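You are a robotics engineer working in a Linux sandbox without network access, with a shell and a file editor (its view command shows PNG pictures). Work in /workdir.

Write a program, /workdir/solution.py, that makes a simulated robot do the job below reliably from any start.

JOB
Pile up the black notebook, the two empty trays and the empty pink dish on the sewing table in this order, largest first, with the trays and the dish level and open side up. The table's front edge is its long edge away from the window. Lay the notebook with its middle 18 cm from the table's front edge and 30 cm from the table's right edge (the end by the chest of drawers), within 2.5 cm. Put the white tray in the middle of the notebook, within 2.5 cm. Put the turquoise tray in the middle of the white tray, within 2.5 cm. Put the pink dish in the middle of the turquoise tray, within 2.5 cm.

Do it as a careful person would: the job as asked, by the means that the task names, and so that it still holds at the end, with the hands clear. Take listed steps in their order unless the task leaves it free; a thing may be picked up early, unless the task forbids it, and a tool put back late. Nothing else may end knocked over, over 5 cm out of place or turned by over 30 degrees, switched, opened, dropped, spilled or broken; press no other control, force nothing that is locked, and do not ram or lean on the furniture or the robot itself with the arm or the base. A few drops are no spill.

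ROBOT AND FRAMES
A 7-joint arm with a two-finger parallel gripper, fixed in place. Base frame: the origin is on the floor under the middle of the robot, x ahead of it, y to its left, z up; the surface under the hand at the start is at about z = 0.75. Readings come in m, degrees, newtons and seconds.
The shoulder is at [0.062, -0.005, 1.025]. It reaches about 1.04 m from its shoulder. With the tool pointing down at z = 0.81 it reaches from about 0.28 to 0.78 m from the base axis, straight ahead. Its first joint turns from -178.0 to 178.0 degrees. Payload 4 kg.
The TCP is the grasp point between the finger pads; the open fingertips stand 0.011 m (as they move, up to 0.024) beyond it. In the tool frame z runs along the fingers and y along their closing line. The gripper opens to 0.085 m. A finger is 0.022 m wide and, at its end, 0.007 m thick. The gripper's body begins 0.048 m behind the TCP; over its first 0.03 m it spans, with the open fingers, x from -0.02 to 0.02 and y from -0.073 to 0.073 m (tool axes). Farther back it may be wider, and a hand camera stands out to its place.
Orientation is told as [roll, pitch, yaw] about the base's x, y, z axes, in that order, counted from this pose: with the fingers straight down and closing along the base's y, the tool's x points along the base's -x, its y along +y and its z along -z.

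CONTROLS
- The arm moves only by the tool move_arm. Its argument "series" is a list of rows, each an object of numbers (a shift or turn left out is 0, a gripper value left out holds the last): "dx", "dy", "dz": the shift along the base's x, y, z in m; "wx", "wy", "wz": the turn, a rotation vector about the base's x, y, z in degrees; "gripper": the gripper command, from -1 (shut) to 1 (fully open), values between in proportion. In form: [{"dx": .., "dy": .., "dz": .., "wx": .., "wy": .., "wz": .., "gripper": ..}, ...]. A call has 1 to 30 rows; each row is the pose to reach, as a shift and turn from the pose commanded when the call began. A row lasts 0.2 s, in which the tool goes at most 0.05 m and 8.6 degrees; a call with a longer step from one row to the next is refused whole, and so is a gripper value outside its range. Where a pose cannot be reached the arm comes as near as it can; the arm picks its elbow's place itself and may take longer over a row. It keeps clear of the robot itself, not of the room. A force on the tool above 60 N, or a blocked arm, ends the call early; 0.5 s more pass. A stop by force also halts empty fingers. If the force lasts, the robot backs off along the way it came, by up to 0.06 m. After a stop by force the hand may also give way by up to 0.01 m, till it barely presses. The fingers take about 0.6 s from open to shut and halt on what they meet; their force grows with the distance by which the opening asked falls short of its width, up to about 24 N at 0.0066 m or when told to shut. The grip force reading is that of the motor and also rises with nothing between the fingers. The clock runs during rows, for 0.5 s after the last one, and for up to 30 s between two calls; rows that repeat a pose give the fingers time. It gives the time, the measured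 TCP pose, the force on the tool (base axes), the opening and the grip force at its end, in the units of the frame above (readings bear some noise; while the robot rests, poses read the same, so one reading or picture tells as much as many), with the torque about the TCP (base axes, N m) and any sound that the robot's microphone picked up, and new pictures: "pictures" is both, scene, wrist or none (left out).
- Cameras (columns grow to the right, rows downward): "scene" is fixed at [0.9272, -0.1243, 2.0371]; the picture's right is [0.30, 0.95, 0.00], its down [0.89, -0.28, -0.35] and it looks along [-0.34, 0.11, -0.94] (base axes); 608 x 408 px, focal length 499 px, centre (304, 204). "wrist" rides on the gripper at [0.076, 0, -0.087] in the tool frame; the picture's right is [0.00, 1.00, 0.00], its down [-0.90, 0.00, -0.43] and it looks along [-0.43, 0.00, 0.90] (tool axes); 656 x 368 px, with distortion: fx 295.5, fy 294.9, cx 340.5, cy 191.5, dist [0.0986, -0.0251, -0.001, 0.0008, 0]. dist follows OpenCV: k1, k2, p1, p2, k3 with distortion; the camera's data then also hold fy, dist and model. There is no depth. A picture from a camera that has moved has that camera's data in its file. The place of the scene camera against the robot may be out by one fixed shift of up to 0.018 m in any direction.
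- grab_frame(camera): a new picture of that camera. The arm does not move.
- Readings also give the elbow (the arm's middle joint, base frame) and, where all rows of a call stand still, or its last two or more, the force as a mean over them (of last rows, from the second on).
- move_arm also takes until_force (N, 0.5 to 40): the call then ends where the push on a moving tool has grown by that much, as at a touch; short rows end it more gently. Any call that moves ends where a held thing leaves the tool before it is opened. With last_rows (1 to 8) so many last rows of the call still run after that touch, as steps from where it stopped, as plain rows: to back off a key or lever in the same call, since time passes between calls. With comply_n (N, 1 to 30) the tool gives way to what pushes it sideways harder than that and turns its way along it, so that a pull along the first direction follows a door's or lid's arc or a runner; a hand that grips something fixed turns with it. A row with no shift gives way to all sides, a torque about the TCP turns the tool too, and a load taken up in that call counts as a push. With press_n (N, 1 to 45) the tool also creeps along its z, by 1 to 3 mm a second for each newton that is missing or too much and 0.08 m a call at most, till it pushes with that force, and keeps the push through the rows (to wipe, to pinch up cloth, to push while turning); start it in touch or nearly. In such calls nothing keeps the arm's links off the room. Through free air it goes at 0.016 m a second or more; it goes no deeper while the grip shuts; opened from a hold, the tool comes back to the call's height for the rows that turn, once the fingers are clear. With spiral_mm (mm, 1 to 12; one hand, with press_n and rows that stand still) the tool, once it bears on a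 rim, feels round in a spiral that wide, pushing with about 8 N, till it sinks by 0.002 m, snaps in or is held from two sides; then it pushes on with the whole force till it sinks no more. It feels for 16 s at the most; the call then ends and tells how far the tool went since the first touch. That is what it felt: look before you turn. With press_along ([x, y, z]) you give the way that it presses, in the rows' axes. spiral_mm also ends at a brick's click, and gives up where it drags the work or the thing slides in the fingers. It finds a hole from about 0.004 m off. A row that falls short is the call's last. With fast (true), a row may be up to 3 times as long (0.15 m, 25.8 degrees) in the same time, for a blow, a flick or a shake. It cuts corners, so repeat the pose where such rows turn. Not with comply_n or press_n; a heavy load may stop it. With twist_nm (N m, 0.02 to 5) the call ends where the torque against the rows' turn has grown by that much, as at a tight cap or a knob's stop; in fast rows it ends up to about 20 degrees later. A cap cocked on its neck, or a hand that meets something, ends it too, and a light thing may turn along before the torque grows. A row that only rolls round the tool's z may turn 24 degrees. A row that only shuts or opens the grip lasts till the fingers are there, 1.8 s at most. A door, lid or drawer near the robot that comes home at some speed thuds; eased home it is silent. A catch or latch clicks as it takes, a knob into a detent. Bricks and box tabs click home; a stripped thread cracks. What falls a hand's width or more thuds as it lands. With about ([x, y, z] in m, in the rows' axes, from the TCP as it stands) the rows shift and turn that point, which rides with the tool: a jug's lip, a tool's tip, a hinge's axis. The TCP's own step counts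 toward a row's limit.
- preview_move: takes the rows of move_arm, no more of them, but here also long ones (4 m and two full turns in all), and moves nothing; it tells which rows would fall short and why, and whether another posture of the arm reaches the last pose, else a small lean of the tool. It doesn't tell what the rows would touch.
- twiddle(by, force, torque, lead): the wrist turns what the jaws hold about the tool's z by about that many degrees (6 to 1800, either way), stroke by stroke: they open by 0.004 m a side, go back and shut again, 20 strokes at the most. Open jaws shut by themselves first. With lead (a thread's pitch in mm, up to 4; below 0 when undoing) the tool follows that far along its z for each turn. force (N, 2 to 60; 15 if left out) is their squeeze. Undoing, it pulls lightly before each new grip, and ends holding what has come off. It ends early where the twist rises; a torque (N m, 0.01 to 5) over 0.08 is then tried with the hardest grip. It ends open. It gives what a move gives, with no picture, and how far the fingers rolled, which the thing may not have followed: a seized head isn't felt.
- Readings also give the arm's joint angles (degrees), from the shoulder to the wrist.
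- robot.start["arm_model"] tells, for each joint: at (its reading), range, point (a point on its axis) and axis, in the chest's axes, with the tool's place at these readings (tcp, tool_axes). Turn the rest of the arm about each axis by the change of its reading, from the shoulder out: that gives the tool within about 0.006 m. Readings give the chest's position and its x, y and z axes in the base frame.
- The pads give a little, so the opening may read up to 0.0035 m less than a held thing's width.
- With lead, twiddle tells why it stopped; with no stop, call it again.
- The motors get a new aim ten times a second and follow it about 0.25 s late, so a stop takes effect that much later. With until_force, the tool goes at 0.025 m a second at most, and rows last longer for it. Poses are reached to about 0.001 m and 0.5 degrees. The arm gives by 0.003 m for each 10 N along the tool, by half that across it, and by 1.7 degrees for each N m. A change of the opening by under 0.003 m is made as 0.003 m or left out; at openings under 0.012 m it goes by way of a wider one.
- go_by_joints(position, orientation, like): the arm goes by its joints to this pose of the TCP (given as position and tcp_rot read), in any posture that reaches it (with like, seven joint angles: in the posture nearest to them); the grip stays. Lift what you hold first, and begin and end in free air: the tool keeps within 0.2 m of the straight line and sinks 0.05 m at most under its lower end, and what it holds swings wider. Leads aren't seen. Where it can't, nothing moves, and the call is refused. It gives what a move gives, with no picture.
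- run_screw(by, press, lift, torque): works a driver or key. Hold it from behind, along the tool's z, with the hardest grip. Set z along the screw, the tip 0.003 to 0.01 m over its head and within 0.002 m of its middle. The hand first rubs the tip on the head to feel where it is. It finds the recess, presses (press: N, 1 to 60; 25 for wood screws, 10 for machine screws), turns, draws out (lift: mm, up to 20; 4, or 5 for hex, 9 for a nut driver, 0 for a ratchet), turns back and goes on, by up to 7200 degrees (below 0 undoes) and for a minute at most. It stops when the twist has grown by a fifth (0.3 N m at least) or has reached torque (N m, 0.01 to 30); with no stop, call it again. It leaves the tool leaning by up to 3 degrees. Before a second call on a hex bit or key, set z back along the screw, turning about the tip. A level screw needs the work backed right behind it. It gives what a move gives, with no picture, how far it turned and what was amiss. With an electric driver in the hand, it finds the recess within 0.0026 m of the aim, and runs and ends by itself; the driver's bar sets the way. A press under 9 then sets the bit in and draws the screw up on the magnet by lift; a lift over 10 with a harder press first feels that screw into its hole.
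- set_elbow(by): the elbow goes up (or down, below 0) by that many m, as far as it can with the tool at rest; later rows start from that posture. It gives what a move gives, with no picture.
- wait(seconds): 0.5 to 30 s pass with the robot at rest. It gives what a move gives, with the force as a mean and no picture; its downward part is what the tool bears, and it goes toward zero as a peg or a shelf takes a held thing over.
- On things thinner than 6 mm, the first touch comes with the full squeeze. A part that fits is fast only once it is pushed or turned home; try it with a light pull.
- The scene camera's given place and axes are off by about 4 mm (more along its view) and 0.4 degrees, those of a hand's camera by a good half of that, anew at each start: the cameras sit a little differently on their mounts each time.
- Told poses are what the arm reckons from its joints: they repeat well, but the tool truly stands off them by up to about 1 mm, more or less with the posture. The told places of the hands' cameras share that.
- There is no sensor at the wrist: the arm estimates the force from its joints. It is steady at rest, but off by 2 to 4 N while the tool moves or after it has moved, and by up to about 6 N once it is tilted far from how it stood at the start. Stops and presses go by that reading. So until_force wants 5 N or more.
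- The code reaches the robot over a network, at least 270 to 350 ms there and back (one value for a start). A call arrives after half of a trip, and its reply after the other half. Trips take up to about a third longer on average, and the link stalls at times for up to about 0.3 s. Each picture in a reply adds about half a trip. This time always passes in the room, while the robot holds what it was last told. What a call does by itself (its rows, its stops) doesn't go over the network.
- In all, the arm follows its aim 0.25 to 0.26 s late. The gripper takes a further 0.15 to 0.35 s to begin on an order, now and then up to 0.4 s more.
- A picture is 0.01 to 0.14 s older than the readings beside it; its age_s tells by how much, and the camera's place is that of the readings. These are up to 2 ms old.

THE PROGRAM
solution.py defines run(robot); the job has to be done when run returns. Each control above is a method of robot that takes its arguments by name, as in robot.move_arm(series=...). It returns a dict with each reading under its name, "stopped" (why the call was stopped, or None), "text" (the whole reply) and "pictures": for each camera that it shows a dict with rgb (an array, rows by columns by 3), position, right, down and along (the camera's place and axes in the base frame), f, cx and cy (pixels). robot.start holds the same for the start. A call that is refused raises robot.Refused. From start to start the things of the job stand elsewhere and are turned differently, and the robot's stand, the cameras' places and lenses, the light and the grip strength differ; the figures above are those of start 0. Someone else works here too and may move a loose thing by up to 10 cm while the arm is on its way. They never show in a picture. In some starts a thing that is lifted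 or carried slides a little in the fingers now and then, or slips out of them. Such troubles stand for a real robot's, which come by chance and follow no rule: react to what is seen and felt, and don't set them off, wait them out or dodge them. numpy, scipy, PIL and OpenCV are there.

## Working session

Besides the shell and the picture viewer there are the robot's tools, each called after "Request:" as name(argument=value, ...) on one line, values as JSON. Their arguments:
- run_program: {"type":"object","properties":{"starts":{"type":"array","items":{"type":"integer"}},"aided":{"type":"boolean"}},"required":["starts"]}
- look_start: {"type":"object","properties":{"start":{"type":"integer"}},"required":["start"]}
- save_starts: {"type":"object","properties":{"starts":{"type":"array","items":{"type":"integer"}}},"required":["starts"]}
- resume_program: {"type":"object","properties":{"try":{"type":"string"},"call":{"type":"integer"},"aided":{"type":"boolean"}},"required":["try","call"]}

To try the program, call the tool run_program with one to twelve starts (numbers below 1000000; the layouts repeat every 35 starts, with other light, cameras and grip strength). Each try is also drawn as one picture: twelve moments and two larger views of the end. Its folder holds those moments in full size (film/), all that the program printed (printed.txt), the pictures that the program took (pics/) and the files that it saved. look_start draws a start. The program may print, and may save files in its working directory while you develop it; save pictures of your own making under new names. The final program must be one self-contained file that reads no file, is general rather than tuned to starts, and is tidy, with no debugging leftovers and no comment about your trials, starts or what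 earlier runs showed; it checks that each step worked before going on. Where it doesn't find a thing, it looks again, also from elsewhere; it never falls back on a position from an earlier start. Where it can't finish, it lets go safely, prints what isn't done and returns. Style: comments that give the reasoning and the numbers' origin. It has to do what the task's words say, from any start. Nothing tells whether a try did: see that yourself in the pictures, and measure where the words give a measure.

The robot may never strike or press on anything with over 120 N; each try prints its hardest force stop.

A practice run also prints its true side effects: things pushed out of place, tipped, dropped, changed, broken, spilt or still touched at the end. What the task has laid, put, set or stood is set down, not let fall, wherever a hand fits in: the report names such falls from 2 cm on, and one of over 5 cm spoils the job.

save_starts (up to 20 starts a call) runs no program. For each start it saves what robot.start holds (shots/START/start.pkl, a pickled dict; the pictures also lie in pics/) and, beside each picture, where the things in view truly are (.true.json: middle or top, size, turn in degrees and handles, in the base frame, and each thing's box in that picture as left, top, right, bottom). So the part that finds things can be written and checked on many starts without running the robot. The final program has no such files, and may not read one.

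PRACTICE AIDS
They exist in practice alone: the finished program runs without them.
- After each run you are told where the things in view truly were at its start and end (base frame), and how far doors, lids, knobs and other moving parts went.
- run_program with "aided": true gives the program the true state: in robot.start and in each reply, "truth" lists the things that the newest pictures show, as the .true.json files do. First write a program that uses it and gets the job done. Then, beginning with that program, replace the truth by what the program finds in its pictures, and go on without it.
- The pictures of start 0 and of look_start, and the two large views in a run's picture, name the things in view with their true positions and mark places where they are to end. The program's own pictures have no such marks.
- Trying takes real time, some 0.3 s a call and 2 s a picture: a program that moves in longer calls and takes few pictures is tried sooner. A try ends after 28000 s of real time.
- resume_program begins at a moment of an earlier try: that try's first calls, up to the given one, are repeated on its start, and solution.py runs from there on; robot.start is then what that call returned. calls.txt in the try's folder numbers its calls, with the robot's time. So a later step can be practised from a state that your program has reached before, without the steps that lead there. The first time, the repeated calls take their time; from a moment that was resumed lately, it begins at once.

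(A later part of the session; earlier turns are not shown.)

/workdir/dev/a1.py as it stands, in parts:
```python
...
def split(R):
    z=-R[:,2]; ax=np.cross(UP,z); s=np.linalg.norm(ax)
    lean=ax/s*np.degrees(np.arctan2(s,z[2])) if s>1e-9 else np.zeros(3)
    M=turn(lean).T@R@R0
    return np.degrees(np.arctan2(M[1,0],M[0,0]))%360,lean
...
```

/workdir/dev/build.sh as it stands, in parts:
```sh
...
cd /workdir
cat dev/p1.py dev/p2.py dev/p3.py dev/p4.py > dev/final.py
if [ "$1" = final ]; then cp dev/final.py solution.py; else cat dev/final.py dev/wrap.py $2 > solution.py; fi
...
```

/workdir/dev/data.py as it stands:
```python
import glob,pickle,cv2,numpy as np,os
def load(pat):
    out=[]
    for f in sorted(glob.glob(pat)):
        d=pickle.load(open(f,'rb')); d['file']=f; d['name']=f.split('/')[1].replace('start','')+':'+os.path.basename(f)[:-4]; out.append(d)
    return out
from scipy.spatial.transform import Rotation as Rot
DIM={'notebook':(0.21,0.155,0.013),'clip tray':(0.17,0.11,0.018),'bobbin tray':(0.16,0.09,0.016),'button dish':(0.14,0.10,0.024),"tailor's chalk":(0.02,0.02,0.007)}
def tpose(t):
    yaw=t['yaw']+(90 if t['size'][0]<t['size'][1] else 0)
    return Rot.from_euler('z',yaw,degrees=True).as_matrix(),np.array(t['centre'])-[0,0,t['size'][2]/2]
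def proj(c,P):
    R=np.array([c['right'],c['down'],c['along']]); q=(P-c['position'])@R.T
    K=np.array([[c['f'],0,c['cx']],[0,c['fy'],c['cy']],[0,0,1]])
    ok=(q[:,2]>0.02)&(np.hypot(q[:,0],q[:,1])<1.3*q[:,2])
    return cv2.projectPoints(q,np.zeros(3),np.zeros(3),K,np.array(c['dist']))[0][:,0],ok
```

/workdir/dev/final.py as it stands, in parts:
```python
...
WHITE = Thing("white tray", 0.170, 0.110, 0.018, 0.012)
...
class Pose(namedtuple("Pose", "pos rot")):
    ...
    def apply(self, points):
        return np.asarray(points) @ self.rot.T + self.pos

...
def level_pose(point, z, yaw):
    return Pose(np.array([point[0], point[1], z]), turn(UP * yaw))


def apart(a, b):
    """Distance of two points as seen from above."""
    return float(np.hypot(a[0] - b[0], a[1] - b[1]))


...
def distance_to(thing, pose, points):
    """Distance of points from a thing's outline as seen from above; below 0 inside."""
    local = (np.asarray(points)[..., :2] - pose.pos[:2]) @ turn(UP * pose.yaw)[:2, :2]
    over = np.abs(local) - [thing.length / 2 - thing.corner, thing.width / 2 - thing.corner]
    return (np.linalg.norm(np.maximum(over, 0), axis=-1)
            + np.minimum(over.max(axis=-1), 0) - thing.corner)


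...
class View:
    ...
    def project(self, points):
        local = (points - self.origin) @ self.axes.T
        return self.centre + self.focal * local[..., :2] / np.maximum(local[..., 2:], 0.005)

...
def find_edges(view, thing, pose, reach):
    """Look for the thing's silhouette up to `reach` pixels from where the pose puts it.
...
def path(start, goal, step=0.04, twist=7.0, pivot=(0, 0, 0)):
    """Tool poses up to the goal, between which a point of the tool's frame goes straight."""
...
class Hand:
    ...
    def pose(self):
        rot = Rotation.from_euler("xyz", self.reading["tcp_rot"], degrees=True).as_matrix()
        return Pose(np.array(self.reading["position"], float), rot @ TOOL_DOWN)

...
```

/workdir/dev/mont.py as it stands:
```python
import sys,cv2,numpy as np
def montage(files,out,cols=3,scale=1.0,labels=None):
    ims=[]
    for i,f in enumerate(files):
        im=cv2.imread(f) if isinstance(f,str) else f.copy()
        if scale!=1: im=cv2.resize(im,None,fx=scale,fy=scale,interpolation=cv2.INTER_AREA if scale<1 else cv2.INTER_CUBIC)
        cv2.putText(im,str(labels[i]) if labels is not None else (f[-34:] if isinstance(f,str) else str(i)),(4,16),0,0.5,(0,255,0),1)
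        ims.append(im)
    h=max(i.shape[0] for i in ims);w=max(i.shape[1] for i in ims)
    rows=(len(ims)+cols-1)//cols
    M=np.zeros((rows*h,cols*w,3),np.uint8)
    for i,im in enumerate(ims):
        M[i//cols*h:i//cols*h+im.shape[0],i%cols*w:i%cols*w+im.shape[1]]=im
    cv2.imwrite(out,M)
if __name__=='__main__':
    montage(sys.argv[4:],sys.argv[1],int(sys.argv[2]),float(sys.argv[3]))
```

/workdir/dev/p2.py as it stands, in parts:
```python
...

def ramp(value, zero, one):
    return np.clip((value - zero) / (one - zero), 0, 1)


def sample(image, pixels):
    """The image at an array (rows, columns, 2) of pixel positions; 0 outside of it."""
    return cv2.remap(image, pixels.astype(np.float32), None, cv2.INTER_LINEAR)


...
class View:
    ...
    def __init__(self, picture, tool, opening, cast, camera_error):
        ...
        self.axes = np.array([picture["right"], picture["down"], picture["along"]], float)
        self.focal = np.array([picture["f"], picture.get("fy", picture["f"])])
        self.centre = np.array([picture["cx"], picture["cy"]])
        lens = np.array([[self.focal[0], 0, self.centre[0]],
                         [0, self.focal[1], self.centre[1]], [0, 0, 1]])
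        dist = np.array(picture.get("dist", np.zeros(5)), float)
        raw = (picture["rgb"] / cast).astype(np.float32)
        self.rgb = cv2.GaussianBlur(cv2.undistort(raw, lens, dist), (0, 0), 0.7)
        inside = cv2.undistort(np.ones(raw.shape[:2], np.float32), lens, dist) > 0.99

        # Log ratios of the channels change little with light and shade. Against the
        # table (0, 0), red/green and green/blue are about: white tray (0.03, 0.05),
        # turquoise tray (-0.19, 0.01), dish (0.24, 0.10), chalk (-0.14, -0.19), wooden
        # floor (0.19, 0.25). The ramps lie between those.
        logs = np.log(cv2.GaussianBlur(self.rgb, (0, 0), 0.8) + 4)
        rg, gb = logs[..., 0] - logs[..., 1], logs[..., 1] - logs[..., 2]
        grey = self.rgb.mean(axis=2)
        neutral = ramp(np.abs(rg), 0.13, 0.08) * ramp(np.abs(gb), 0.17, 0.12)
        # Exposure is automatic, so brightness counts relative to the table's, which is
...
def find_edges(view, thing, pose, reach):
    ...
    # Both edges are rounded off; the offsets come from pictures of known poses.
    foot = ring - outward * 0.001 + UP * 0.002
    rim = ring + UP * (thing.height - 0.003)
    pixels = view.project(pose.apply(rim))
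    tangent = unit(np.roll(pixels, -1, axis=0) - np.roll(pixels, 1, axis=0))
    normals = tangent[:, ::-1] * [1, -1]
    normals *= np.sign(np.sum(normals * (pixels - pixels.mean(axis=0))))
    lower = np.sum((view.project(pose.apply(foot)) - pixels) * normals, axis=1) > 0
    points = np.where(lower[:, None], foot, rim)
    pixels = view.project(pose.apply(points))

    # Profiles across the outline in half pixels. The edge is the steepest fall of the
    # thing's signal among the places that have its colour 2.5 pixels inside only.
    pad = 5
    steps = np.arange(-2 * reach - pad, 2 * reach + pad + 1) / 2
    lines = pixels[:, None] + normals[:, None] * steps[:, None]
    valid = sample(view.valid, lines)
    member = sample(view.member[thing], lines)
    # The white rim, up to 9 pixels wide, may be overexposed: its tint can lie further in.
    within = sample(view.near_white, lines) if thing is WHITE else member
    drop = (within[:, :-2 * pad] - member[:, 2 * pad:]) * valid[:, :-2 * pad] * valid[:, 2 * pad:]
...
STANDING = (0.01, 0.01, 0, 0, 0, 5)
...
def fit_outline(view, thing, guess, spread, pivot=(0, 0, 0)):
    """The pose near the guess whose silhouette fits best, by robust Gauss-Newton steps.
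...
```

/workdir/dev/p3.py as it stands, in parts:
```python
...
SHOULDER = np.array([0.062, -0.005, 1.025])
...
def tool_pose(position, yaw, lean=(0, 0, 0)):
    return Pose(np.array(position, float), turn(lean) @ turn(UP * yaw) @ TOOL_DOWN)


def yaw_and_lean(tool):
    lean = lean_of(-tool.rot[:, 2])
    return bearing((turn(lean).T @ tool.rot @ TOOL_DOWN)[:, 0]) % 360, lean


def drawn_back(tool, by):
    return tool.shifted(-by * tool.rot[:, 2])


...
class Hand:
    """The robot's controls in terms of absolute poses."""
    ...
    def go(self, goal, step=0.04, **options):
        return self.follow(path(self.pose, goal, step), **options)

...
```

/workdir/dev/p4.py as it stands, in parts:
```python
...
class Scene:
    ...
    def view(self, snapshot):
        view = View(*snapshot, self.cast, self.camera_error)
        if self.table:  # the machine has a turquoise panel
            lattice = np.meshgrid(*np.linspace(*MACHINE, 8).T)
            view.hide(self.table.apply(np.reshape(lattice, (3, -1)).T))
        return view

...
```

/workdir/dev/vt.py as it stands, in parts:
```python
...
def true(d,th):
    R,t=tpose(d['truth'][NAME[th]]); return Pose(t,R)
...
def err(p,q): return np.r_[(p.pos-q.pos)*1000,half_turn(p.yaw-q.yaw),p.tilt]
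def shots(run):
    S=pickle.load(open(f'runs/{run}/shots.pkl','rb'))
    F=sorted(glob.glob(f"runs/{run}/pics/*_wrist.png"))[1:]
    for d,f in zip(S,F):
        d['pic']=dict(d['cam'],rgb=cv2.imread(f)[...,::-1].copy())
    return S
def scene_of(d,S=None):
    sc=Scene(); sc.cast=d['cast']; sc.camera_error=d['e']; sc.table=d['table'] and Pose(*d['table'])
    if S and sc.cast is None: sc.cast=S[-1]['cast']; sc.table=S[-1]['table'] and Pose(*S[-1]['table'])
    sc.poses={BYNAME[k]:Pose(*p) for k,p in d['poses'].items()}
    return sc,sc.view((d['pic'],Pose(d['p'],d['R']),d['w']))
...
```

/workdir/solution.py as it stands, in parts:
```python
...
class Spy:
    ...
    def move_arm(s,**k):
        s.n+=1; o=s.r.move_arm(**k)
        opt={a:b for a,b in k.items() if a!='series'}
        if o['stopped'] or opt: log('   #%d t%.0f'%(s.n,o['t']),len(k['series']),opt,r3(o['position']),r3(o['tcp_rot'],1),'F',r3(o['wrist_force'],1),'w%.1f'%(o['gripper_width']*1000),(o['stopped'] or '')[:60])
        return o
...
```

Request:
run_program(starts=[3,4,5,7], aided=true)

```text
start 3: the program ran to its end; ended at 233 s after 146 calls; force stops 0; side effects: none; picture: runs/012_start3/film.png
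truly, at the start (base frame, m): notebook middle [0.485, 0.25, 0.756], turned -90.0 degrees; front of the sewing table top [0.455, 0.6, 0.75], turned -90.0 degrees; clip tray middle [0.854, 0.01, 0.759], turned -90.0 degrees; bobbin tray middle [0.681, -0.091, 0.758], turned -90.0 degrees; clip tray top [0.854, 0.01, 0.753], turned -90.0 degrees; button dish middle [0.391, -0.198, 0.762], turned -90.0 degrees; tailor's chalk middle [0.631, 0.18, 0.753], turned -90.0 degrees; handwheel middle [0.8, 0.257, 0.984], turned to 0.0 degrees (shut 0.0, open 360.0); stitch dial middle [0.733, 0.339, 0.984], turned to 0.0 degrees (shut 0.0, open 120.0); stitch length dial middle [0.715, 0.339, 0.9], turned to 60.0 degrees (shut 0.0, open 120.0); power switch middle [0.75, 0.266, 0.796], turned to 24.0 degrees (shut 0.0, open 24.0); bobbin winder switch middle [0.781, 0.319, 1.047], slid to 0.0 (shut 0.0, open 0.007); bobbin winder spindle middle [0.792, 0.318, 1.05], turned to 0.0 degrees (shut 0.0, open 360.0); spool of thread middle [0.818, 0.388, 1.066], turned -90.0 degrees
truly, at the end (base frame, m): notebook middle [0.512, 0.044, 0.756], turned -90.0 degrees; front of the sewing table top [0.455, 0.6, 0.75], turned -90.0 degrees; clip tray middle [0.513, 0.048, 0.772], turned 0.0 degrees; bobbin tray middle [0.513, 0.042, 0.775], turned 0.0 degrees; clip tray top [0.513, 0.048, 0.766], turned 0.0 degrees; button dish middle [0.513, 0.042, 0.795], turned -180.0 degrees; tailor's chalk middle [0.631, 0.18, 0.753], turned -90.0 degrees; handwheel middle [0.8, 0.257, 0.984], turned to 0.0 degrees (shut 0.0, open 360.0); stitch length dial middle [0.715, 0.339, 0.9], turned to 60.0 degrees (shut 0.0, open 120.0); power switch middle [0.75, 0.266, 0.796], turned to 24.0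 degrees (shut 0.0, open 24.0); stitch dial middle [0.733, 0.339, 0.984], turned to 0.0 degrees (shut 0.0, open 120.0); bobbin winder switch middle [0.781, 0.319, 1.047], slid to 0.0 (shut 0.0, open 0.007); bobbin winder spindle middle [0.792, 0.318, 1.05], turned to 0.0 degrees (shut 0.0, open 360.0)
truly, parts that move: handwheel turns from 0 (shut) to 360 (open) degrees: 0 at the start, 0 to 0 on the way, 0 at the end; stitch dial turns from 0 (shut) to 120 (open) degrees: 0 at the start, 0 to 0 on the way, 0 at the end; stitch length dial turns from 0 (shut) to 120 (open) degrees: 60 at the start, 60 to 60 on the way, 60 at the end; power switch turns from 0 (shut) to 24 (open) degrees: 24 at the start, 24 to 24 on the way, 24 at the end; bobbin winder switch slides from 0 (shut) to 7 (open) mm: 0 at the start, 0 to 0 on the way, 0 at the end; bobbin winder spindle turns from 0 (shut) to 360 (open) degrees: 0 at the start, 0 to 0 on the way, 0 at the end; accessory drawer slides from 0 (shut) to 56 (open) mm: 0 at the start, 0 to 0 on the way, 0 at the end
The white tray slipped out of the fingers.
The turquoise tray slipped out of the fingers.
The pink dish slipped out of the fingers.
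The pile is done.

start 4: the program ran to its end; ended at 228 s after 144 calls; force stops 0; side effects: none; picture: runs/012_start4/film.png
truly, at the start (base frame, m): notebook middle [0.481, 0.308, 0.756], turned -90.0 degrees; front of the sewing table top [0.405, 0.55, 0.75], turned -90.0 degrees; clip tray middle [0.69, -0.009, 0.759], turned -90.0 degrees; bobbin tray middle [0.587, -0.207, 0.758], turned -90.0 degrees; clip tray top [0.69, -0.009, 0.753], turned -90.0 degrees; button dish middle [0.344, -0.243, 0.762], turned -90.0 degrees; tailor's chalk middle [0.581, 0.13, 0.753], turned -90.0 degrees
truly, at the end (base frame, m): notebook middle [0.451, -0.011, 0.756], turned -90.0 degrees; front of the sewing table top [0.405, 0.55, 0.75], turned -90.0 degrees; clip tray middle [0.451, -0.022, 0.772], turned -1.0 degrees; bobbin tray middle [0.451, -0.016, 0.775], turned -1.0 degrees; clip tray top [0.451, -0.022, 0.766], turned -1.0 degrees; button dish middle [0.451, -0.015, 0.795], turned 179.0 degrees; tailor's chalk middle [0.581, 0.13, 0.753], turned -90.0 degrees; handwheel middle [0.75, 0.207, 0.984], turned to 0.0 degrees (shut 0.0, open 360.0); stitch length dial middle [0.665, 0.289, 0.9], turned to 60.0 degrees (shut 0.0, open 120.0); stitch dial middle [0.683, 0.289, 0.984], turned to 0.0 degrees (shut 0.0, open 120.0); bobbin winder switch middle [0.731, 0.269, 1.047], slid to 0.0 (shut 0.0, open 0.007); bobbin winder spindle middle [0.742, 0.268, 1.05], turned to 0.0 degrees (shut 0.0, open 360.0)
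truly, parts that move: stitch dial turns from 0 (shut) to 120 (open) degrees: 0 at the start, 0 to 0 on the way, 0 at the end; bobbin winder switch slides from 0 (shut) to 7 (open) mm: 0 at the start, 0 to 0 on the way, 0 at the end; bobbin winder spindle turns from 0 (shut) to 360 (open) degrees: 0 at the start, 0 to 0 on the way, 0 at the end; stitch length dial turns from 0 (shut) to 120 (open) degrees: 60 at the start, 60 to 60 on the way, 60 at the end; handwheel turns from 0 (shut) to 360 (open) degrees: 0 at the start, 0 to 0 on the way, 0 at the end; speed slider slides from 0 (shut) to 42 (open) mm: 0 at the start, 0 to 0 on the way, 0 at the end; accessory drawer slides from 0 (shut) to 56 (open) mm: 0 at the start, 0 to 0 on the way, 0 at the end; power switch turns from 0 (shut) to 24 (open) degrees: 24 at the start, 24 to 24 on the way, 24 at the end
The white tray slipped out of the fingers.
The turquoise tray slipped out of the fingers.
The pink dish slipped out of the fingers.
The pile is done.

start 5: the program ran to its end; ended at 152 s after 94 calls; force stops 0; side effects: none; picture: runs/012_start5/film.png
truly, at the start (base frame, m): notebook middle [0.405, 0.169, 0.756], turned -90.0 degrees; front of the sewing table top [0.405, 0.55, 0.75], turned -90.0 degrees; clip tray middle [0.684, 0.049, 0.759], turned -90.0 degrees; bobbin tray middle [0.711, -0.229, 0.758], turned -90.0 degrees; clip tray top [0.684, 0.049, 0.753], turned -90.0 degrees; button dish middle [0.509, -0.207, 0.762], turned -90.0 degrees; tailor's chalk middle [0.581, 0.13, 0.753], turned -90.0 degrees; handwheel middle [0.75, 0.207, 0.984], turned to 0.0 degrees (shut 0.0, open 360.0); stitch dial middle [0.683, 0.289, 0.984], turned to 0.0 degrees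 (shut 0.0, open 120.0); bobbin winder switch middle [0.731, 0.269, 1.047], slid to 0.0 (shut 0.0, open 0.007); stitch length dial middle [0.665, 0.289, 0.9], turned to 60.0 degrees (shut 0.0, open 120.0)
truly, at the end (base frame, m): notebook middle [0.463, -0.007, 0.756], turned -90.0 degrees; front of the sewing table top [0.405, 0.55, 0.75], turned -90.0 degrees; clip tray middle [0.464, -0.009, 0.772], turned 0.0 degrees; bobbin tray middle [0.354, -0.013, 0.781], turned 0.0 degrees; clip tray top [0.464, -0.009, 0.766], turned 0.0 degrees; button dish middle [0.509, -0.207, 0.762], turned -90.0 degrees; tailor's chalk middle [0.581, 0.13, 0.753], turned -90.0 degrees; power switch middle [0.7, 0.216, 0.796], turned to 24.0 degrees (shut 0.0, open 24.0); stitch length dial middle [0.665, 0.289, 0.9], turned to 60.0 degrees (shut 0.0, open 120.0)
truly, parts that move: handwheel turns from 0 (shut) to 360 (open) degrees: 0 at the start, 0 to 0 on the way, 0 at the end; stitch dial turns from 0 (shut) to 120 (open) degrees: 0 at the start, 0 to 0 on the way, 0 at the end; bobbin winder switch slides from 0 (shut) to 7 (open) mm: 0 at the start, 0 to 0 on the way, 0 at the end; stitch length dial turns from 0 (shut) to 120 (open) degrees: 60 at the start, 60 to 60 on the way, 60 at the end; bobbin winder spindle turns from 0 (shut) to 360 (open) degrees: 0 at the start, 0 to 0 on the way, 0 at the end; speed slider slides from 0 (shut) to 42 (open) mm: 0 at the start, 0 to 0 on the way, 0 at the end; power switch turns from 0 (shut) to 24 (open) degrees: 24 at the start, 24 to 24 on the way, 24 at the end; accessory drawer slides from 0 (shut) to 56 (open) mm: 0 at the start, 0 to 0 on the way, 0 at the end
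The white tray slipped out of the fingers.
The turquoise tray slipped out of the fingers.
Stopped, because row 1 steps farther than a row can; nothing moved. Not done: turquoise tray, pink dish.

start 7: the program ran to its end; ended at 226 s after 148 calls; force stops 0; side effects: none; picture: runs/012_start7/film.png
truly, at the start (base frame, m): notebook middle [0.475, 0.386, 0.756], turned -90.0 degrees; front of the sewing table top [0.405, 0.6, 0.75], turned -90.0 degrees; clip tray middle [0.669, 0.15, 0.759], turned -90.0 degrees; bobbin tray middle [0.656, -0.161, 0.758], turned -90.0 degrees; clip tray top [0.669, 0.15, 0.753], turned -90.0 degrees; button dish middle [0.452, -0.141, 0.762], turned -90.0 degrees; tailor's chalk middle [0.581, 0.18, 0.753], turned -90.0 degrees; stitch length dial middle [0.665, 0.339, 0.9], turned to 60.0 degrees (shut 0.0, open 120.0); stitch dial middle [0.683, 0.339, 0.984], turned to 0.0 degrees (shut 0.0, open 120.0); power switch middle [0.7, 0.266, 0.796], turned to 24.0 degrees (shut 0.0, open 24.0); handwheel middle [0.75, 0.257, 0.984], turned to 0.0 degrees (shut 0.0, open 360.0); sewing machine middle [0.707, 0.487, 0.92], turned -90.0 degrees
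truly, at the end (base frame, m): notebook middle [0.455, 0.041, 0.756], turned -90.0 degrees; front of the sewing table top [0.405, 0.6, 0.75], turned -90.0 degrees; clip tray middle [0.455, 0.043, 0.772], turned 0.0 degrees; bobbin tray middle [0.455, 0.038, 0.775], turned 1.0 degrees; clip tray top [0.455, 0.043, 0.766], turned 0.0 degrees; button dish middle [0.455, 0.039, 0.795], turned -180.0 degrees; tailor's chalk middle [0.581, 0.18, 0.753], turned -90.0 degrees; handwheel middle [0.75, 0.257, 0.984], turned to 0.0 degrees (shut 0.0, open 360.0); stitch length dial middle [0.665, 0.339, 0.9], turned to 60.0 degrees (shut 0.0, open 120.0); power switch middle [0.7, 0.266, 0.796], turned to 24.0 degrees (shut 0.0, open 24.0); stitch dial middle [0.683, 0.339, 0.984], turned to 0.0 degrees (shut 0.0, open 120.0)
truly, parts that move: stitch length dial turns from 0 (shut) to 120 (open) degrees: 60 at the start, 60 to 60 on the way, 60 at the end; stitch dial turns from 0 (shut) to 120 (open) degrees: 0 at the start, 0 to 0 on the way, 0 at the end; power switch turns from 0 (shut) to 24 (open) degrees: 24 at the start, 24 to 24 on the way, 24 at the end; handwheel turns from 0 (shut) to 360 (open) degrees: 0 at the start, 0 to 0 on the way, 0 at the end; bobbin winder switch slides from 0 (shut) to 7 (open) mm: 0 at the start, 0 to 0 on the way, 0 at the end; accessory drawer slides from 0 (shut) to 56 (open) mm: 0 at the start, 0 to 0 on the way, 0 at the end
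The white tray slipped out of the fingers.
The turquoise tray slipped out of the fingers.
The pink dish slipped out of the fingers.
The pile is done.
```

```bash
cd /workdir && python3 dev/dg.py 012; echo; grep -n "INJECT tu" -A22 runs/012_start5/log.txt | cut -c1-150; tail -3 runs/012_start5/calls.txt | cut -c1-400; grep -h "INJECT" -A8 runs/012_start[347]/log.txt | grep -E "INJECT|\*" | cut -c1-120
```

```text
012_start3 N Lwh Pwh Dwh INJECT wh d50 a30 y-16 Lwh [clip 67] W Ltu Ptu Dtu INJECT tu d82 a22 y14 Ltu [bobb 101] T Lpi Ppi Dpi INJECT pi d40 a128 y17 Lpi [butt 27] P | [1.0 -1.2 1.4] 
012_start4 N Lwh Pwh Dwh INJECT wh d41 a295 y11 Lwh [clip 52] W Ltu Ptu Dtu INJECT tu d38 a136 y6 Ltu [bobb 25] T Lpi Ppi Dpi INJECT pi d22 a189 y19 Lpi [butt 30] P | [-2.0 -0.3 4.2]
012_start5 N Lwh Pwh Dwh INJECT wh d106 a30 y-15 Lwh [clip 127] W Ltu Ptu Dtu INJECT tu d96 a180 y8 Ltu [bobb 91] Ltu Ptu | [0.3 -0.4 3.5] 
     39  HELD wh [602.4 16.1 783.5] y122.5 t0.9 ERR[7.5 -11.8 -1.5] y-0.5 t0 in tool [12.0 -53.9 31.2] [-1.2 -0.1 0.0]
     41  HELD wh [508.5 0.5 784.3] y156.7 t0.9 ERR[11.6 -5.5 -0.7] y-0.3 t1 in tool [11.5 -52.8 31.1] [-1.1 -0.6 0.0]
     43  HELD wh [442.9 -10.1 783.7] y179.6 t0.4 ERR[12.9 -0.1 -1.3] y-0.4 t1 in tool [11.5 -53.1 30.7] [-0.9 -0.5 0.0]
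     89  *tu [360.0 -14.2 773.7] y-178.5 t11.0 ERR[4.5 -0.9 0.5] y1.5 t17 s0.58 m1.00
     93  *no [463.5 -9.4 750.0] y-0.1 t0.0 ERR[0.5 -2.4 0.5] y-0.1 t0 s0.34 m0.55
012_start7 N Lwh Pwh Dwh INJECT wh d79 a291 y-20 Lwh [clip 86] W Ltu Ptu Dtu INJECT tu d66 a67 y14 Ltu [bobb 115] T Lpi Ppi Dpi INJECT pi d45 a272 y-18 Lpi [butt 65] P | [2.6 2.3 0.2] t
     113  tu [455.0 41.6 767.0] y0.6 t0.0 ERR[0.0 3.6 0.0] y-0.4 t0 s0.42 m0.92

124:INJECT tu d96 a180 y8
125-LOCATE turquoise tray 
126-   TRUE MOVE bobbin tray [0.445, -0.007, 0.797] [0.354, -0.013, 0.781]
127- pic #89 t142 [367.7 -11.5 943.3] yaw 90 [0.4 -0.0 0.0] w85.3
128-     *wh [464.0 -10.6 763.0] y-179.3 t0.0 ERR[-0.0 -1.6 0.0] y0.7 t0 s1.00 m0.73
129-     wh [464.0 -10.6 763.0] y-179.3 t0.0 ERR[-0.0 -1.6 0.0] y0.7 t0 s1.00 m0.73
130-     *tu [360.0 -14.2 773.7] y-178.5 t11.0 ERR[4.5 -0.9 0.5] y1.5 t17 s0.58 m1.00
131-     no [462.7 -9.6 750.0] y-0.1 t0.0 ERR[-0.3 -2.6 0.5] y-0.1 t0 s0.82 m0.98
132-LOCATE turquoise tray 
133- pic #91 t145 [360.5 -14.2 953.3] yaw 90 [-0.3 0.0 0.0] w85.3
134-     *tu [356.2 -14.2 774.4] y-179.9 t17.6 ERR[-0.2 -1.3 1.1] y0.1 t17 s1.00 m1.00
135-     wh [464.1 -10.6 763.0] y-179.3 t0.0 ERR[0.1 -1.6 0.0] y0.7 t0 s0.71 m1.00
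136-     no [462.7 -9.7 750.0] y-0.1 t0.0 ERR[-0.3 -2.7 0.5] y-0.1 t0 s0.78 m0.98
137-MOVE turquoise tray 
138-PICK turquoise tray 
139-   grasp [0.0 -43.5 29.6] yaw 180 [0.7 -17.6 0.0] 0.02 room 24.5
140- pic #93 t150 [335.8 23.3 861.8] yaw 170 [0.7 -15.3 0.0] w19.9
141-     tu [356.5 -13.7 774.5] y-179.6 t17.6 ERR[0.1 -0.8 1.2] y0.4 t17 s0.78 m1.00
142-     wh [464.8 -9.9 763.0] y-179.6 t0.0 ERR[0.8 -0.9 0.0] y0.4 t0 s0.18 m1.00
143-     *no [463.5 -9.4 750.0] y-0.1 t0.0 ERR[0.5 -2.4 0.5] y-0.1 t0 s0.34 m0.55
144-     no [463.5 -9.4 750.0] y-0.1 t0.0 ERR[0.5 -2.4 0.5] y-0.1 t0 s0.34 m0.55
145-cpu 12.427023774
91 145.7 s grab_frame
92 150.1 s move_arm
93 150.4 s grab_frame
INJECT wh d50 a30 y-16
     *wh [555.0 68.0 763.0] y162.9 t0.0 ERR[-1.0 2.0 0.0] y-0.1 t0 s1.00 m1.00
     *wh [555.0 67.9 763.0] y162.9 t0.0 ERR[-1.0 1.9 0.0] y-0.1 t0 s1.00 m1.00
INJECT tu d82 a22 y14
     *tu [588.7 73.5 781.0] y-166.7 t0.0 ERR[-0.3 1.5 0.0] y0.3 t0 s1.00 m1.00
INJECT pi d40 a128 y17
     *pi [487.9 75.4 783.0] y-73.3 t0.0 ERR[-1.1 1.4 0.0] y-0.3 t0 s1.00 m0.92
INJECT wh d41 a295 y11
     *wh [467.6 -50.9 763.0] y-168.6 t0.0 ERR[0.6 0.1 0.0] y-0.6 t0 s1.00 m0.99
     *wh [467.5 -51.0 763.0] y-168.5 t0.0 ERR[0.5 0.0 0.0] y-0.5 t0 s1.00 m0.99
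INJECT tu d38 a136 y6
     *tu [423.7 10.8 781.0] y-175.5 t0.0 ERR[-0.3 0.8 0.0] y-0.5 t0 s1.00 m1.00
INJECT pi d22 a189 y19
     *pi [429.5 -17.8 783.0] y-71.8 t0.0 ERR[-0.5 1.2 0.0] y0.2 t0 s1.00 m1.00
INJECT wh d79 a291 y-20
     *wh [484.5 -33.0 769.5] y160.1 t4.7 ERR[0.7 -0.3 0.5] y0.1 t7 s1.00 m0.97
INJECT tu d66 a67 y14
     *tu [480.4 145.5 758.0] y-3.0 t8.8 ERR[1.3 0.8 -0.1] y0.0 t10 s0.91 m1.00
INJECT pi d45 a272 y-18
     *pi [458.4 -2.1 783.0] y-107.4 t0.0 ERR[1.4 -0.1 0.0] y0.6 t0 s1.00 m1.00
```

```bash
cd /workdir && grep -n "PICK white" -A22 runs/012_start5/log.txt | head -26 | cut -c1-150; python3 dev/z.py 012_start5 39:wh 39:wh:m
```

```text
40:PICK white tray 
41-   grasp [0.0 53.5 29.6] yaw 90 [0.0 -0.0 0.0] 0.02 room 40.1
42- pic #33 t58 [631.7 47.8 814.8] yaw 90 [-0.1 0.1 0.0] w19.5
43-     no [465.1 -8.6 750.0] y-0.0 t0.0 ERR[2.1 -1.6 0.5] y-0.0 t0 s0.29 m0.94
44-     *wh [684.5 47.7 750.0] y89.9 t0.0 ERR[0.5 -1.3 0.0] y-0.1 t0 s0.77 m0.62
45-     wh [684.5 47.7 750.0] y89.9 t0.0 ERR[0.5 -1.3 0.0] y-0.1 t0 s0.77 m0.62
46-   #34 t62 9 {'until_force': 8} [631.3 47.5 779.4] [0.1 0.1 89.8] F [0.0 -2.6 -0.1] w19.5 
47-DELIVER white tray 
48-CARRY white tray 
49- pic #37 t65 [631.3 47.7 814.2] yaw 90 [-0.1 0.0 0.0] w2.7
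50-     no [465.2 -8.8 750.0] y-0.0 t0.0 ERR[2.2 -1.8 0.5] y-0.0 t0 s0.29 m0.94
51-     HELD wh [684.8 47.6 783.0] y89.6 t1.2 ERR[-0.0 -1.4 -1.0] y-0.4 t0 in tool [-0.1 -53.5 31.2] [-1.2 -0.0 0.0]
52- pic #39 t68 [550.5 -3.2 814.4] yaw 123 [0.5 -0.2 0.0] w2.7
53-     no [464.6 -9.6 750.0] y0.0 t0.0 ERR[1.6 -2.6 0.5] y0.0 t0 s0.31 m0.96
54-     HELD wh [602.4 16.1 783.5] y122.5 t0.9 ERR[7.5 -11.8 -1.5] y-0.5 t0 in tool [12.0 -53.9 31.2] [-1.2 -0.1 0.0]
55- pic #41 t71 [477.0 -43.9 814.8] yaw 157 [0.8 -0.0 0.0] w2.7
56-     no [463.1 -9.1 750.0] y-0.0 t0.0 ERR[0.1 -2.1 0.5] y-0.0 t0 s0.20 m1.00
57-     HELD wh [508.5 0.5 784.3] y156.7 t0.9 ERR[11.6 -5.5 -0.7] y-0.3 t1 in tool [11.5 -52.8 31.1] [-1.1 -0.6 0.0]
58- pic #43 t74 [431.0 -63.8 813.1] yaw 180 [1.3 -0.6 0.0] w2.7
59-     pi [509.4 -207.4 750.0] y0.2 t0.0 ERR[0.4 -0.4 0.0] y0.2 t0 s0.26 m0.97
60-     HELD wh [442.9 -10.1 783.7] y179.6 t0.4 ERR[12.9 -0.1 -1.3] y-0.4 t1 in tool [11.5 -53.1 30.7] [-0.9 -0.5 0.0]
61-INJECT wh d106 a30 y-15
62-LOCATE white tray 
--
72:PICK white tray 
73-   grasp [0.0 53.5 29.6] yaw 165 [0.0 -0.0 0.0] 0.02 room 127.0
```

View /workdir/dev/m1.png

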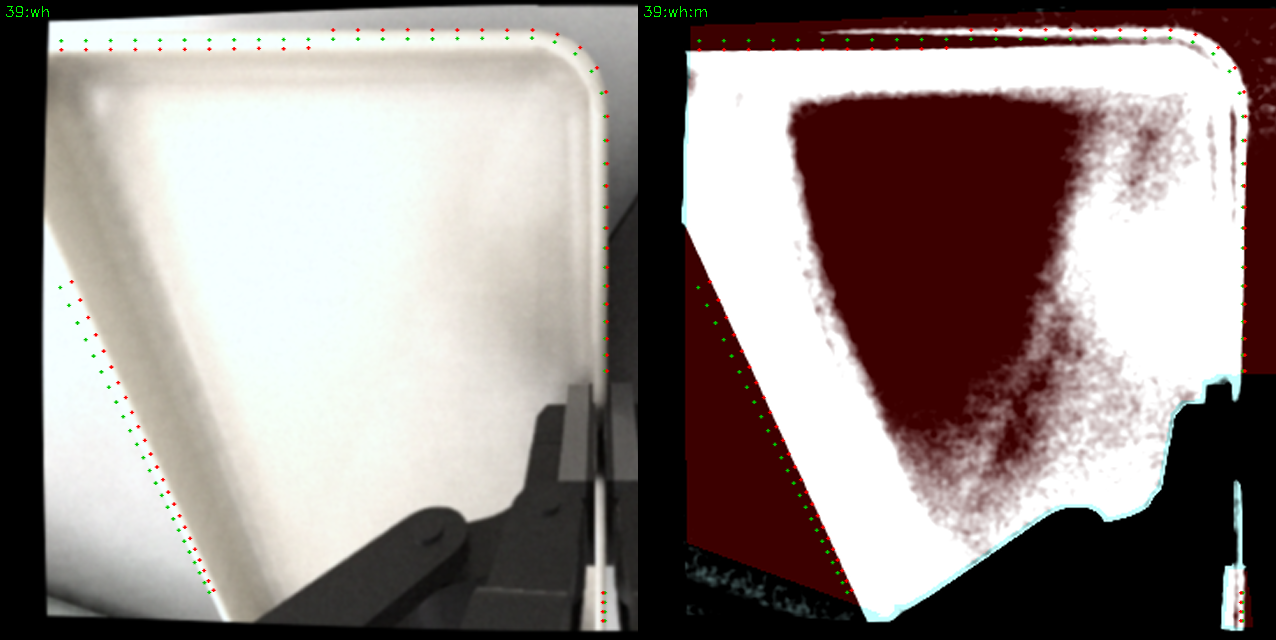

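```bash
cd /workdir && python3 - <<'E'
s=open('dev/p2.py').read()
def rep(a,b):
    global s
    assert s.count(a)==1,(s.count(a),a)
    s=s.replace(a,b)
rep('''        inside = cv2.undistort(np.ones(raw.shape[:2], np.float32), lens, dist) > 0.99
''','''        inside = cv2.undistort(np.ones(raw.shape[:2], np.float32), lens, dist) > 0.99
        self.glare = ((self.rgb * cast).mean(axis=2) > GLARE).astype(np.float32)
''')
rep('''    points = np.where(lower[:, None], foot, rim)
''','''    points = np.where(lower[:, None], foot, rim)
    if thing is WHITE:  # beside an overexposed table, only the rim's inner edge shows
        washed = ~lower & (sample(view.glare, (pixels + 3 * normals)[None])[0] > 0.5)
        points = points - washed[:, None] * outward * INSET
''')
rep('''def ramp(''','''GLARE=248
INSET=0.003
def ramp(''')
open('dev/p2.py','w').write(s)
E
cat > dev/t7.py <<'E'
exec(open('dev/vt.py').read())
import os
from multiprocessing import Pool
runs=[r for r in sorted(os.listdir('runs')) if r>='009' and os.path.exists(f'runs/{r}/shots.pkl')]
D=[]
for r in runs:
    S=shots(r)
    for d in S[5:]:
        t=d['truth'].get('clip tray')
        if not t or t['tilt']>0.6: continue
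        p=true(d,WHITE)
        if distance_to(WHITE,p,d['p'])>0.03 or (d['w']<0.008 and p.pos[2]<0.77): continue
        if 'bobbin tray' in d['truth'] and apart(d['truth']['bobbin tray']['centre'],p.pos)<0.1: continue
        D.append((r,d,p))
def one(a):
    global GLARE,INSET
    i,gain,GLARE,INSET=a; r,d,p=D[i]
    d=dict(d,pic=dict(d['pic'],rgb=np.clip(d['pic']['rgb']*gain,0,255)))
    sc,v=scene_of(d)
    f=fit_outline(v,WHITE,p@level_pose((0.003,-0.003),0,1),STANDING)
    return f.seen,f.match,np.abs(err(f.pose,p)[:2]).max(),v.glare.mean()
if __name__=='__main__':
  print(len(D))
  with Pool(8) as P:
    for gain in (1,1.1,1.2):
      for g,ins in ((999,0),(251,.003),(247,.003),(242,.003),(247,.002),(247,.0025)):
        R=np.array(P.map(one,[(i,gain,g,ins) for i in range(len(D))])); R=R[R[:,0]>0.3]
        print(gain,g,ins,'match pct',np.round(100*np.percentile(R[:,1],[0,3,10,25,50])),'err',np.percentile(R[:,2],[50,90,100]),'glare',np.round(100*np.percentile(R[:,3],[50,90,100])))
E
nproc; time OMP_NUM_THREADS=1 python3 dev/t7.py
```

```text
2
96
1 999 0 match pct [ 62.  73.  88. 100. 100.] err [1.2 2.1 5.8] glare [0. 0. 0.]
1 251 0.003 match pct [ 69.  73.  89. 100. 100.] err [1.2 2.1 5.8] glare [ 0.  5. 20.]
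1 247 0.003 match pct [ 69.  73.  89. 100. 100.] err [1.2 2.1 5.8] glare [ 0.  8. 23.]
1 242 0.003 match pct [ 69.  73.  90. 100. 100.] err [1.2 2.1 5.8] glare [ 0. 12. 24.]
1 247 0.002 match pct [ 69.  73.  90. 100. 100.] err [1.2 2.1 5.8] glare [ 0.  8. 23.]
1 247 0.0025 match pct [ 69.  73.  89. 100. 100.] err [1.2 2.1 5.8] glare [ 0.  8. 23.]
1.1 999 0 match pct [ 60.  64.  81.  98. 100.] err [1.4 2.1 5.8] glare [0. 0. 0.]
1.1 251 0.003 match pct [ 60.  71.  83.  97. 100.] err [1.3 2.  5.8] glare [ 2. 21. 35.]
1.1 247 0.003 match pct [ 58.  72.  79.  97. 100.] err [1.3 2.  5.8] glare [ 5. 26. 40.]
1.1 242 0.003 match pct [ 62.  66.  75.  93. 100.] err [1.3 2.1 5.8] glare [10. 30. 46.]
1.1 247 0.002 match pct [ 60.  72.  86.  97. 100.] err [1.3 2.  5.8] glare [ 5. 26. 40.]
1.1 247 0.0025 match pct [ 58.  72.  87.  97. 100.] err [1.3 2.  5.8] glare [ 5. 26. 40.]
1.2 999 0 match pct [54. 56. 71. 90. 99.] err [1.2 2.3 5.8] glare [0. 0. 0.]
1.2 251 0.003 match pct [49. 68. 76. 88. 98.] err [1.2 2.1 5.8] glare [19. 40. 54.]
1.2 247 0.003 match pct [54. 66. 77. 85. 97.] err [1.2 2.2 5.8] glare [25. 44. 56.]
1.2 242 0.003 match pct [53. 61. 71. 82. 97.] err [1.2 2.3 5.8] glare [30. 47. 58.]
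1.2 247 0.002 match pct [60. 66. 81. 92. 99.] err [1.1 2.1 5.8] glare [25. 44. 56.]
1.2 247 0.0025 match pct [54. 67. 76. 89. 97.] err [1.1 2.1 5.8] glare [25. 44. 56.]
real	1m0.517s
user	1m40.252s
sys	0m9.917s
```

```bash
cd /workdir && cat > dev/t8.py <<'E'
exec(open('dev/t7.py').read().split("if __name__")[0])
gain=float(sys.argv[1]); R=[one((i,gain,250,.0025)) for i in range(len(D))]
idx=sorted([i for i in range(len(D)) if R[i][0]>0.3],key=lambda i:R[i][1])
ims=[];L=[];used=set()
for i in idx:
    r,d,p=D[i]
    if r in used: continue
    used.add(r)
    d=dict(d,pic=dict(d['pic'],rgb=np.clip(d['pic']['rgb']*gain,0,255))); sc,v=scene_of(d)
    f=fit_outline(v,WHITE,p@level_pose((0.003,-0.003),0,1),STANDING)
    im=np.clip(v.rgb[...,::-1],0,255).astype('u1').copy()
    pts,n,e,ff=find_edges(v,WHITE,f.pose,4)
    for q,ee,k in zip(v.project(f.pose.apply(pts)),e,ff):
        cv2.circle(im,tuple(int(round(a*8)) for a in q),10,(0,200,0) if k and np.linalg.norm(q-ee)<2.5 else (255,0,0) if k else (0,0,255),-1,cv2.LINE_AA,3)
    ims.append(im);L.append('%s %d %.2f'%(r,d['n'],f.match))
    if len(ims)==4: break
montage(ims,'dev/m1.png',2,1,L)
E
python3 dev/t8.py 1.1
```

```text
(no output)
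```

View /workdir/dev/m1.png

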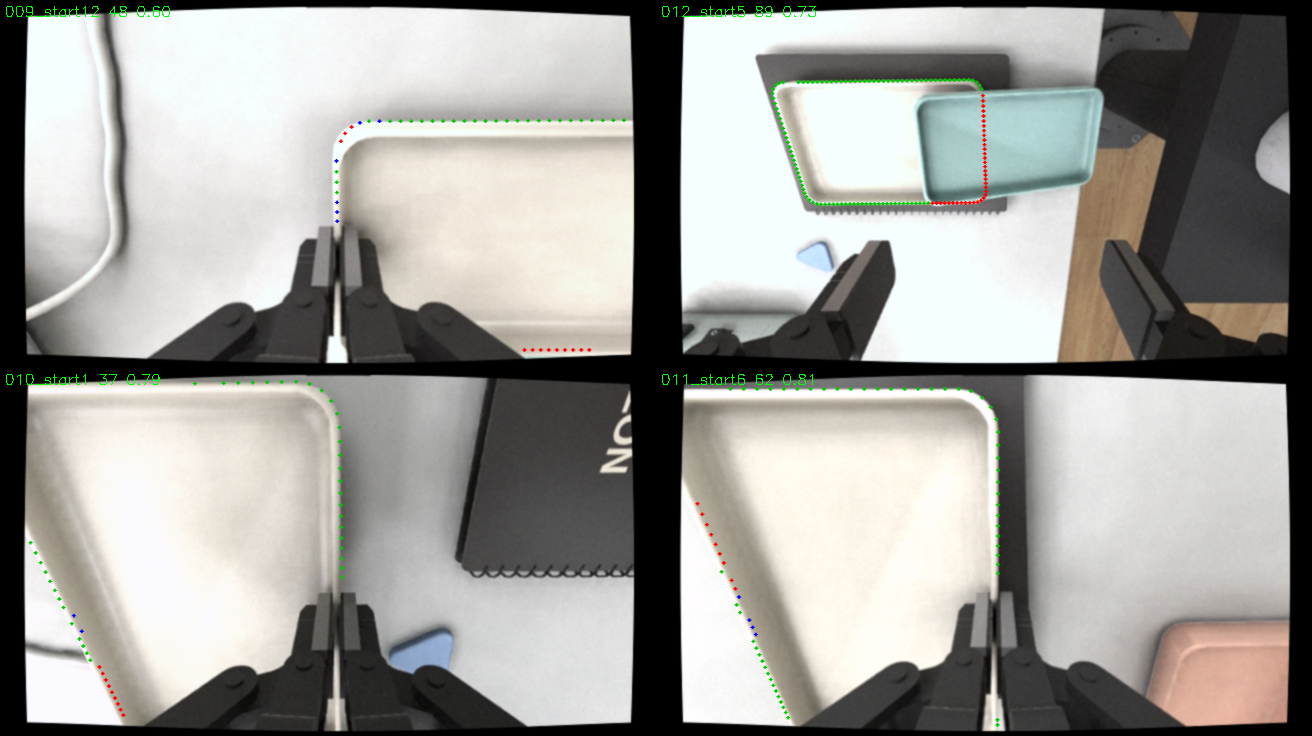

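```bash
cd /workdir && python3 - <<'E'
s=open('dev/p2.py').read()
s=s.replace('GLARE=248\nINSET=0.003\n','').replace('> GLARE','> 250').replace('outward * INSET','outward * 0.002')
open('dev/p2.py','w').write(s)
E
cat dev/p1.py dev/p2.py dev/p3.py > solution.py; cat >> solution.py <<'E'
def run(robot):
    h=Hand(robot)
    g=tool_pose((0.334,0.029,0.862),180,(0.7,-17.6,0))
    print(h.go(g)); print(h.reading['text'][:700]); print(h.reading['stopped'], h.reading['joint angles'])
    h.reading=robot.move_arm(series=[{'dz':0.0}]*2); print(h.pose.pos,yaw_and_lean(h.pose))
    h.go(tool_pose((0.45,0,0.9),160)); print(h.pose.pos,yaw_and_lean(h.pose))
    for yaw in (90,180,240):
      for z,y,lean in ((0.86,0,0),(0.86,0,-17),(0.93,0,0),(0.86,-0.15,0),(0.86,0,15)):
        h.go(tool_pose((0.45,y,z),yaw,(0,lean,0)))
        ok=h.go(tool_pose((0.2,y,z),yaw,(0,lean,0)),0.02)
        print(yaw,z,y,lean,ok,np.round(h.pose.pos,3),np.round(yaw_and_lean(h.pose)[0]),np.round(yaw_and_lean(h.pose)[1]),'d%.3f'%np.linalg.norm(drawn_back(h.pose,.31).pos-SHOULDER),np.round(h.reading['joint angles']).astype(int))
    h.go(tool_pose((0.45,0,0.95),90))
E
```

```text
(no output)
```

Request:
resume_program(try="012_start5", call=91)

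```text
start 5: the program ran to its end; ended at 244 s after 34 calls; force stops 0; side effects: none; picture: runs/013_start5/film.png
truly, at the start (base frame, m): notebook middle [0.405, 0.169, 0.756], turned -90.0 degrees; front of the sewing table top [0.405, 0.55, 0.75], turned -90.0 degrees; clip tray middle [0.684, 0.049, 0.759], turned -90.0 degrees; bobbin tray middle [0.711, -0.229, 0.758], turned -90.0 degrees; clip tray top [0.684, 0.049, 0.753], turned -90.0 degrees; button dish middle [0.509, -0.207, 0.762], turned -90.0 degrees; tailor's chalk middle [0.581, 0.13, 0.753], turned -90.0 degrees; handwheel middle [0.75, 0.207, 0.984], turned to 0.0 degrees (shut 0.0, open 360.0); stitch dial middle [0.683, 0.289, 0.984], turned to 0.0 degrees (shut 0.0, open 120.0); bobbin winder switch middle [0.731, 0.269, 1.047], slid to 0.0 (shut 0.0, open 0.007); stitch length dial middle [0.665, 0.289, 0.9], turned to 60.0 degrees (shut 0.0, open 120.0)
truly, at the end (base frame, m): notebook middle [0.463, -0.007, 0.756], turned -90.0 degrees; front of the sewing table top [0.405, 0.55, 0.75], turned -90.0 degrees; clip tray middle [0.464, -0.009, 0.772], turned 0.0 degrees; bobbin tray middle [0.354, -0.013, 0.781], turned 0.0 degrees; clip tray top [0.464, -0.009, 0.766], turned 0.0 degrees; button dish middle [0.509, -0.207, 0.762], turned -90.0 degrees; tailor's chalk middle [0.581, 0.13, 0.753], turned -90.0 degrees; stitch length dial middle [0.665, 0.289, 0.9], turned to 60.0 degrees (shut 0.0, open 120.0); power switch middle [0.7, 0.216, 0.796], turned to 24.0 degrees (shut 0.0, open 24.0); handwheel middle [0.75, 0.207, 0.984], turned to 0.0 degrees (shut 0.0, open 360.0); stitch dial middle [0.683, 0.289, 0.984], turned to 0.0 degrees (shut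 0.0, open 120.0); bobbin winder switch middle [0.731, 0.269, 1.047], slid to 0.0 (shut 0.0, open 0.007); bobbin winder spindle middle [0.742, 0.268, 1.05], turned to 0.0 degrees (shut 0.0, open 360.0)
truly, parts that move: handwheel turns from 0 (shut) to 360 (open) degrees: 0 at the start, 0 to 0 on the way, 0 at the end; stitch dial turns from 0 (shut) to 120 (open) degrees: 0 at the start, 0 to 0 on the way, 0 at the end; bobbin winder switch slides from 0 (shut) to 7 (open) mm: 0 at the start, 0 to 0 on the way, 0 at the end; stitch length dial turns from 0 (shut) to 120 (open) degrees: 60 at the start, 60 to 60 on the way, 60 at the end; bobbin winder spindle turns from 0 (shut) to 360 (open) degrees: 0 at the start, 0 to 0 on the way, 0 at the end; speed slider slides from 0 (shut) to 42 (open) mm: 0 at the start, 0 to 0 on the way, 0 at the end; power switch turns from 0 (shut) to 24 (open) degrees: 24 at the start, 24 to 24 on the way, 24 at the end; accessory drawer slides from 0 (shut) to 56 (open) mm: 0 at the start, 0 to 0 on the way, 0 at the end
True
t: 151.4
position: [0.3366, 0.028, 0.8666]
tcp_rot: [-1.7, 16.4, 176.7]
wrist_force: [-0.9, -2.1, -2.5]
wrist_torque: [0.47, -0.17, -0.02]
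gripper_width: 0.0853
finger_force: 0.1
joint angles: [-55.6, 32.5, -86.3, 144.8, 73.1, 40.6, -90.2]
elbow: [0.1749, -0.1878, 1.383]
out of reach, approached as far as the arm can: row 16 (row 16: joint 4 at its end (1 is at the shoulder); short by 0.005 m and 3.0 degrees)
joints allow a turn about the tool's z of: [120.0, -280.0]
chest position: [-0.0001, 0.0, 1.0247]
chest axes: [[1.0, 0.0, 0.0], [0.0, 1.0, 0.0], [0.0, 0.0, 1.0]]
None [-55.6, 32.5, -86.3, 144.8, 73.1, 40.6, -90.2]
[0.3365 0.028  0.8666] (176.94499134235406, array([  0.776804  , -16.46715551,   0.        ]))
[4.496e-01 1.000e-04 8.998e-01] (160.4, array([-0.18841149,  0.06709031,  0.        ]))
90 0.86 0 0 False [ 0.244 -0.     0.861] 90.0 [ 0.  0. -0.] d0.234 [ -66   26  -84  145   41   40 -141]
90 0.86 0 -17 False [0.345 0.    0.861] 90.0 [ -0. -17.   0.] d0.235 [ -60   37  -87  145   77   44 -175]
90 0.93 0 0 True [ 0.201 -0.     0.929] 90.0 [-0. -0.  0.] d0.254 [ -85   39 -126  142   34   68 -153]
90 0.86 -0.15 0 True [ 0.2   -0.15   0.861] 90.0 [-0. -0.  0.] d0.247 [-105   55 -103  142   58   70 -126]
90 0.86 0 15 True [ 0.2  -0.    0.86] 90.0 [-0. 15.  0.] d0.257 [ -58   43  -88  141   40   61 -152]
180 0.86 0 0 False [ 0.247 -0.001  0.86 ] 180.0 [-0. -0.  0.] d0.234 [ -56   58 -108  145   57   74  -89]
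180 0.86 0 -17 False [0.344 0.    0.86 ] 180.0 [  0. -17.   0.] d0.233 [-60  37 -86 145  78  43 -85]
180 0.93 0 0 True [ 0.2  -0.    0.93] 180.0 [ 0. -0.  0.] d0.255 [ -84   40 -126  142   34   68  -63]
180 0.86 -0.15 0 True [ 0.2  -0.15  0.86] 180.0 [-0. -0.  0.] d0.245 [-105   56 -104  142   58   71  -37]
180 0.86 0 15 True [ 0.201 -0.001  0.86 ] 180.0 [-0. 15.  0.] d0.256 [-58  46 -91 141  42  63 -66]
240 0.86 0 0 False [ 0.246 -0.     0.861] 240.0 [-0. -0.  0.] d0.234 [ -58   55 -107  145   57   71  -27]
240 0.86 0 -17 False [0.344 0.    0.861] 240.0 [  0. -17.   0.] d0.234 [-60  36 -86 145  77  43 -24]
240 0.93 0 0 True [ 0.2   -0.001  0.93 ] 240.0 [-0. -0.  0.] d0.255 [ -85   39 -126  142   34   68   -3]
240 0.86 -0.15 0 True [ 0.2  -0.15  0.86] 240.0 [-0. -0.  0.] d0.247 [-104   56 -104  142   58   71   23]
240 0.86 0 15 True [ 0.2   -0.001  0.86 ] 240.0 [-0. 15.  0.] d0.255 [-58  46 -91 141  42  63  -6]
```

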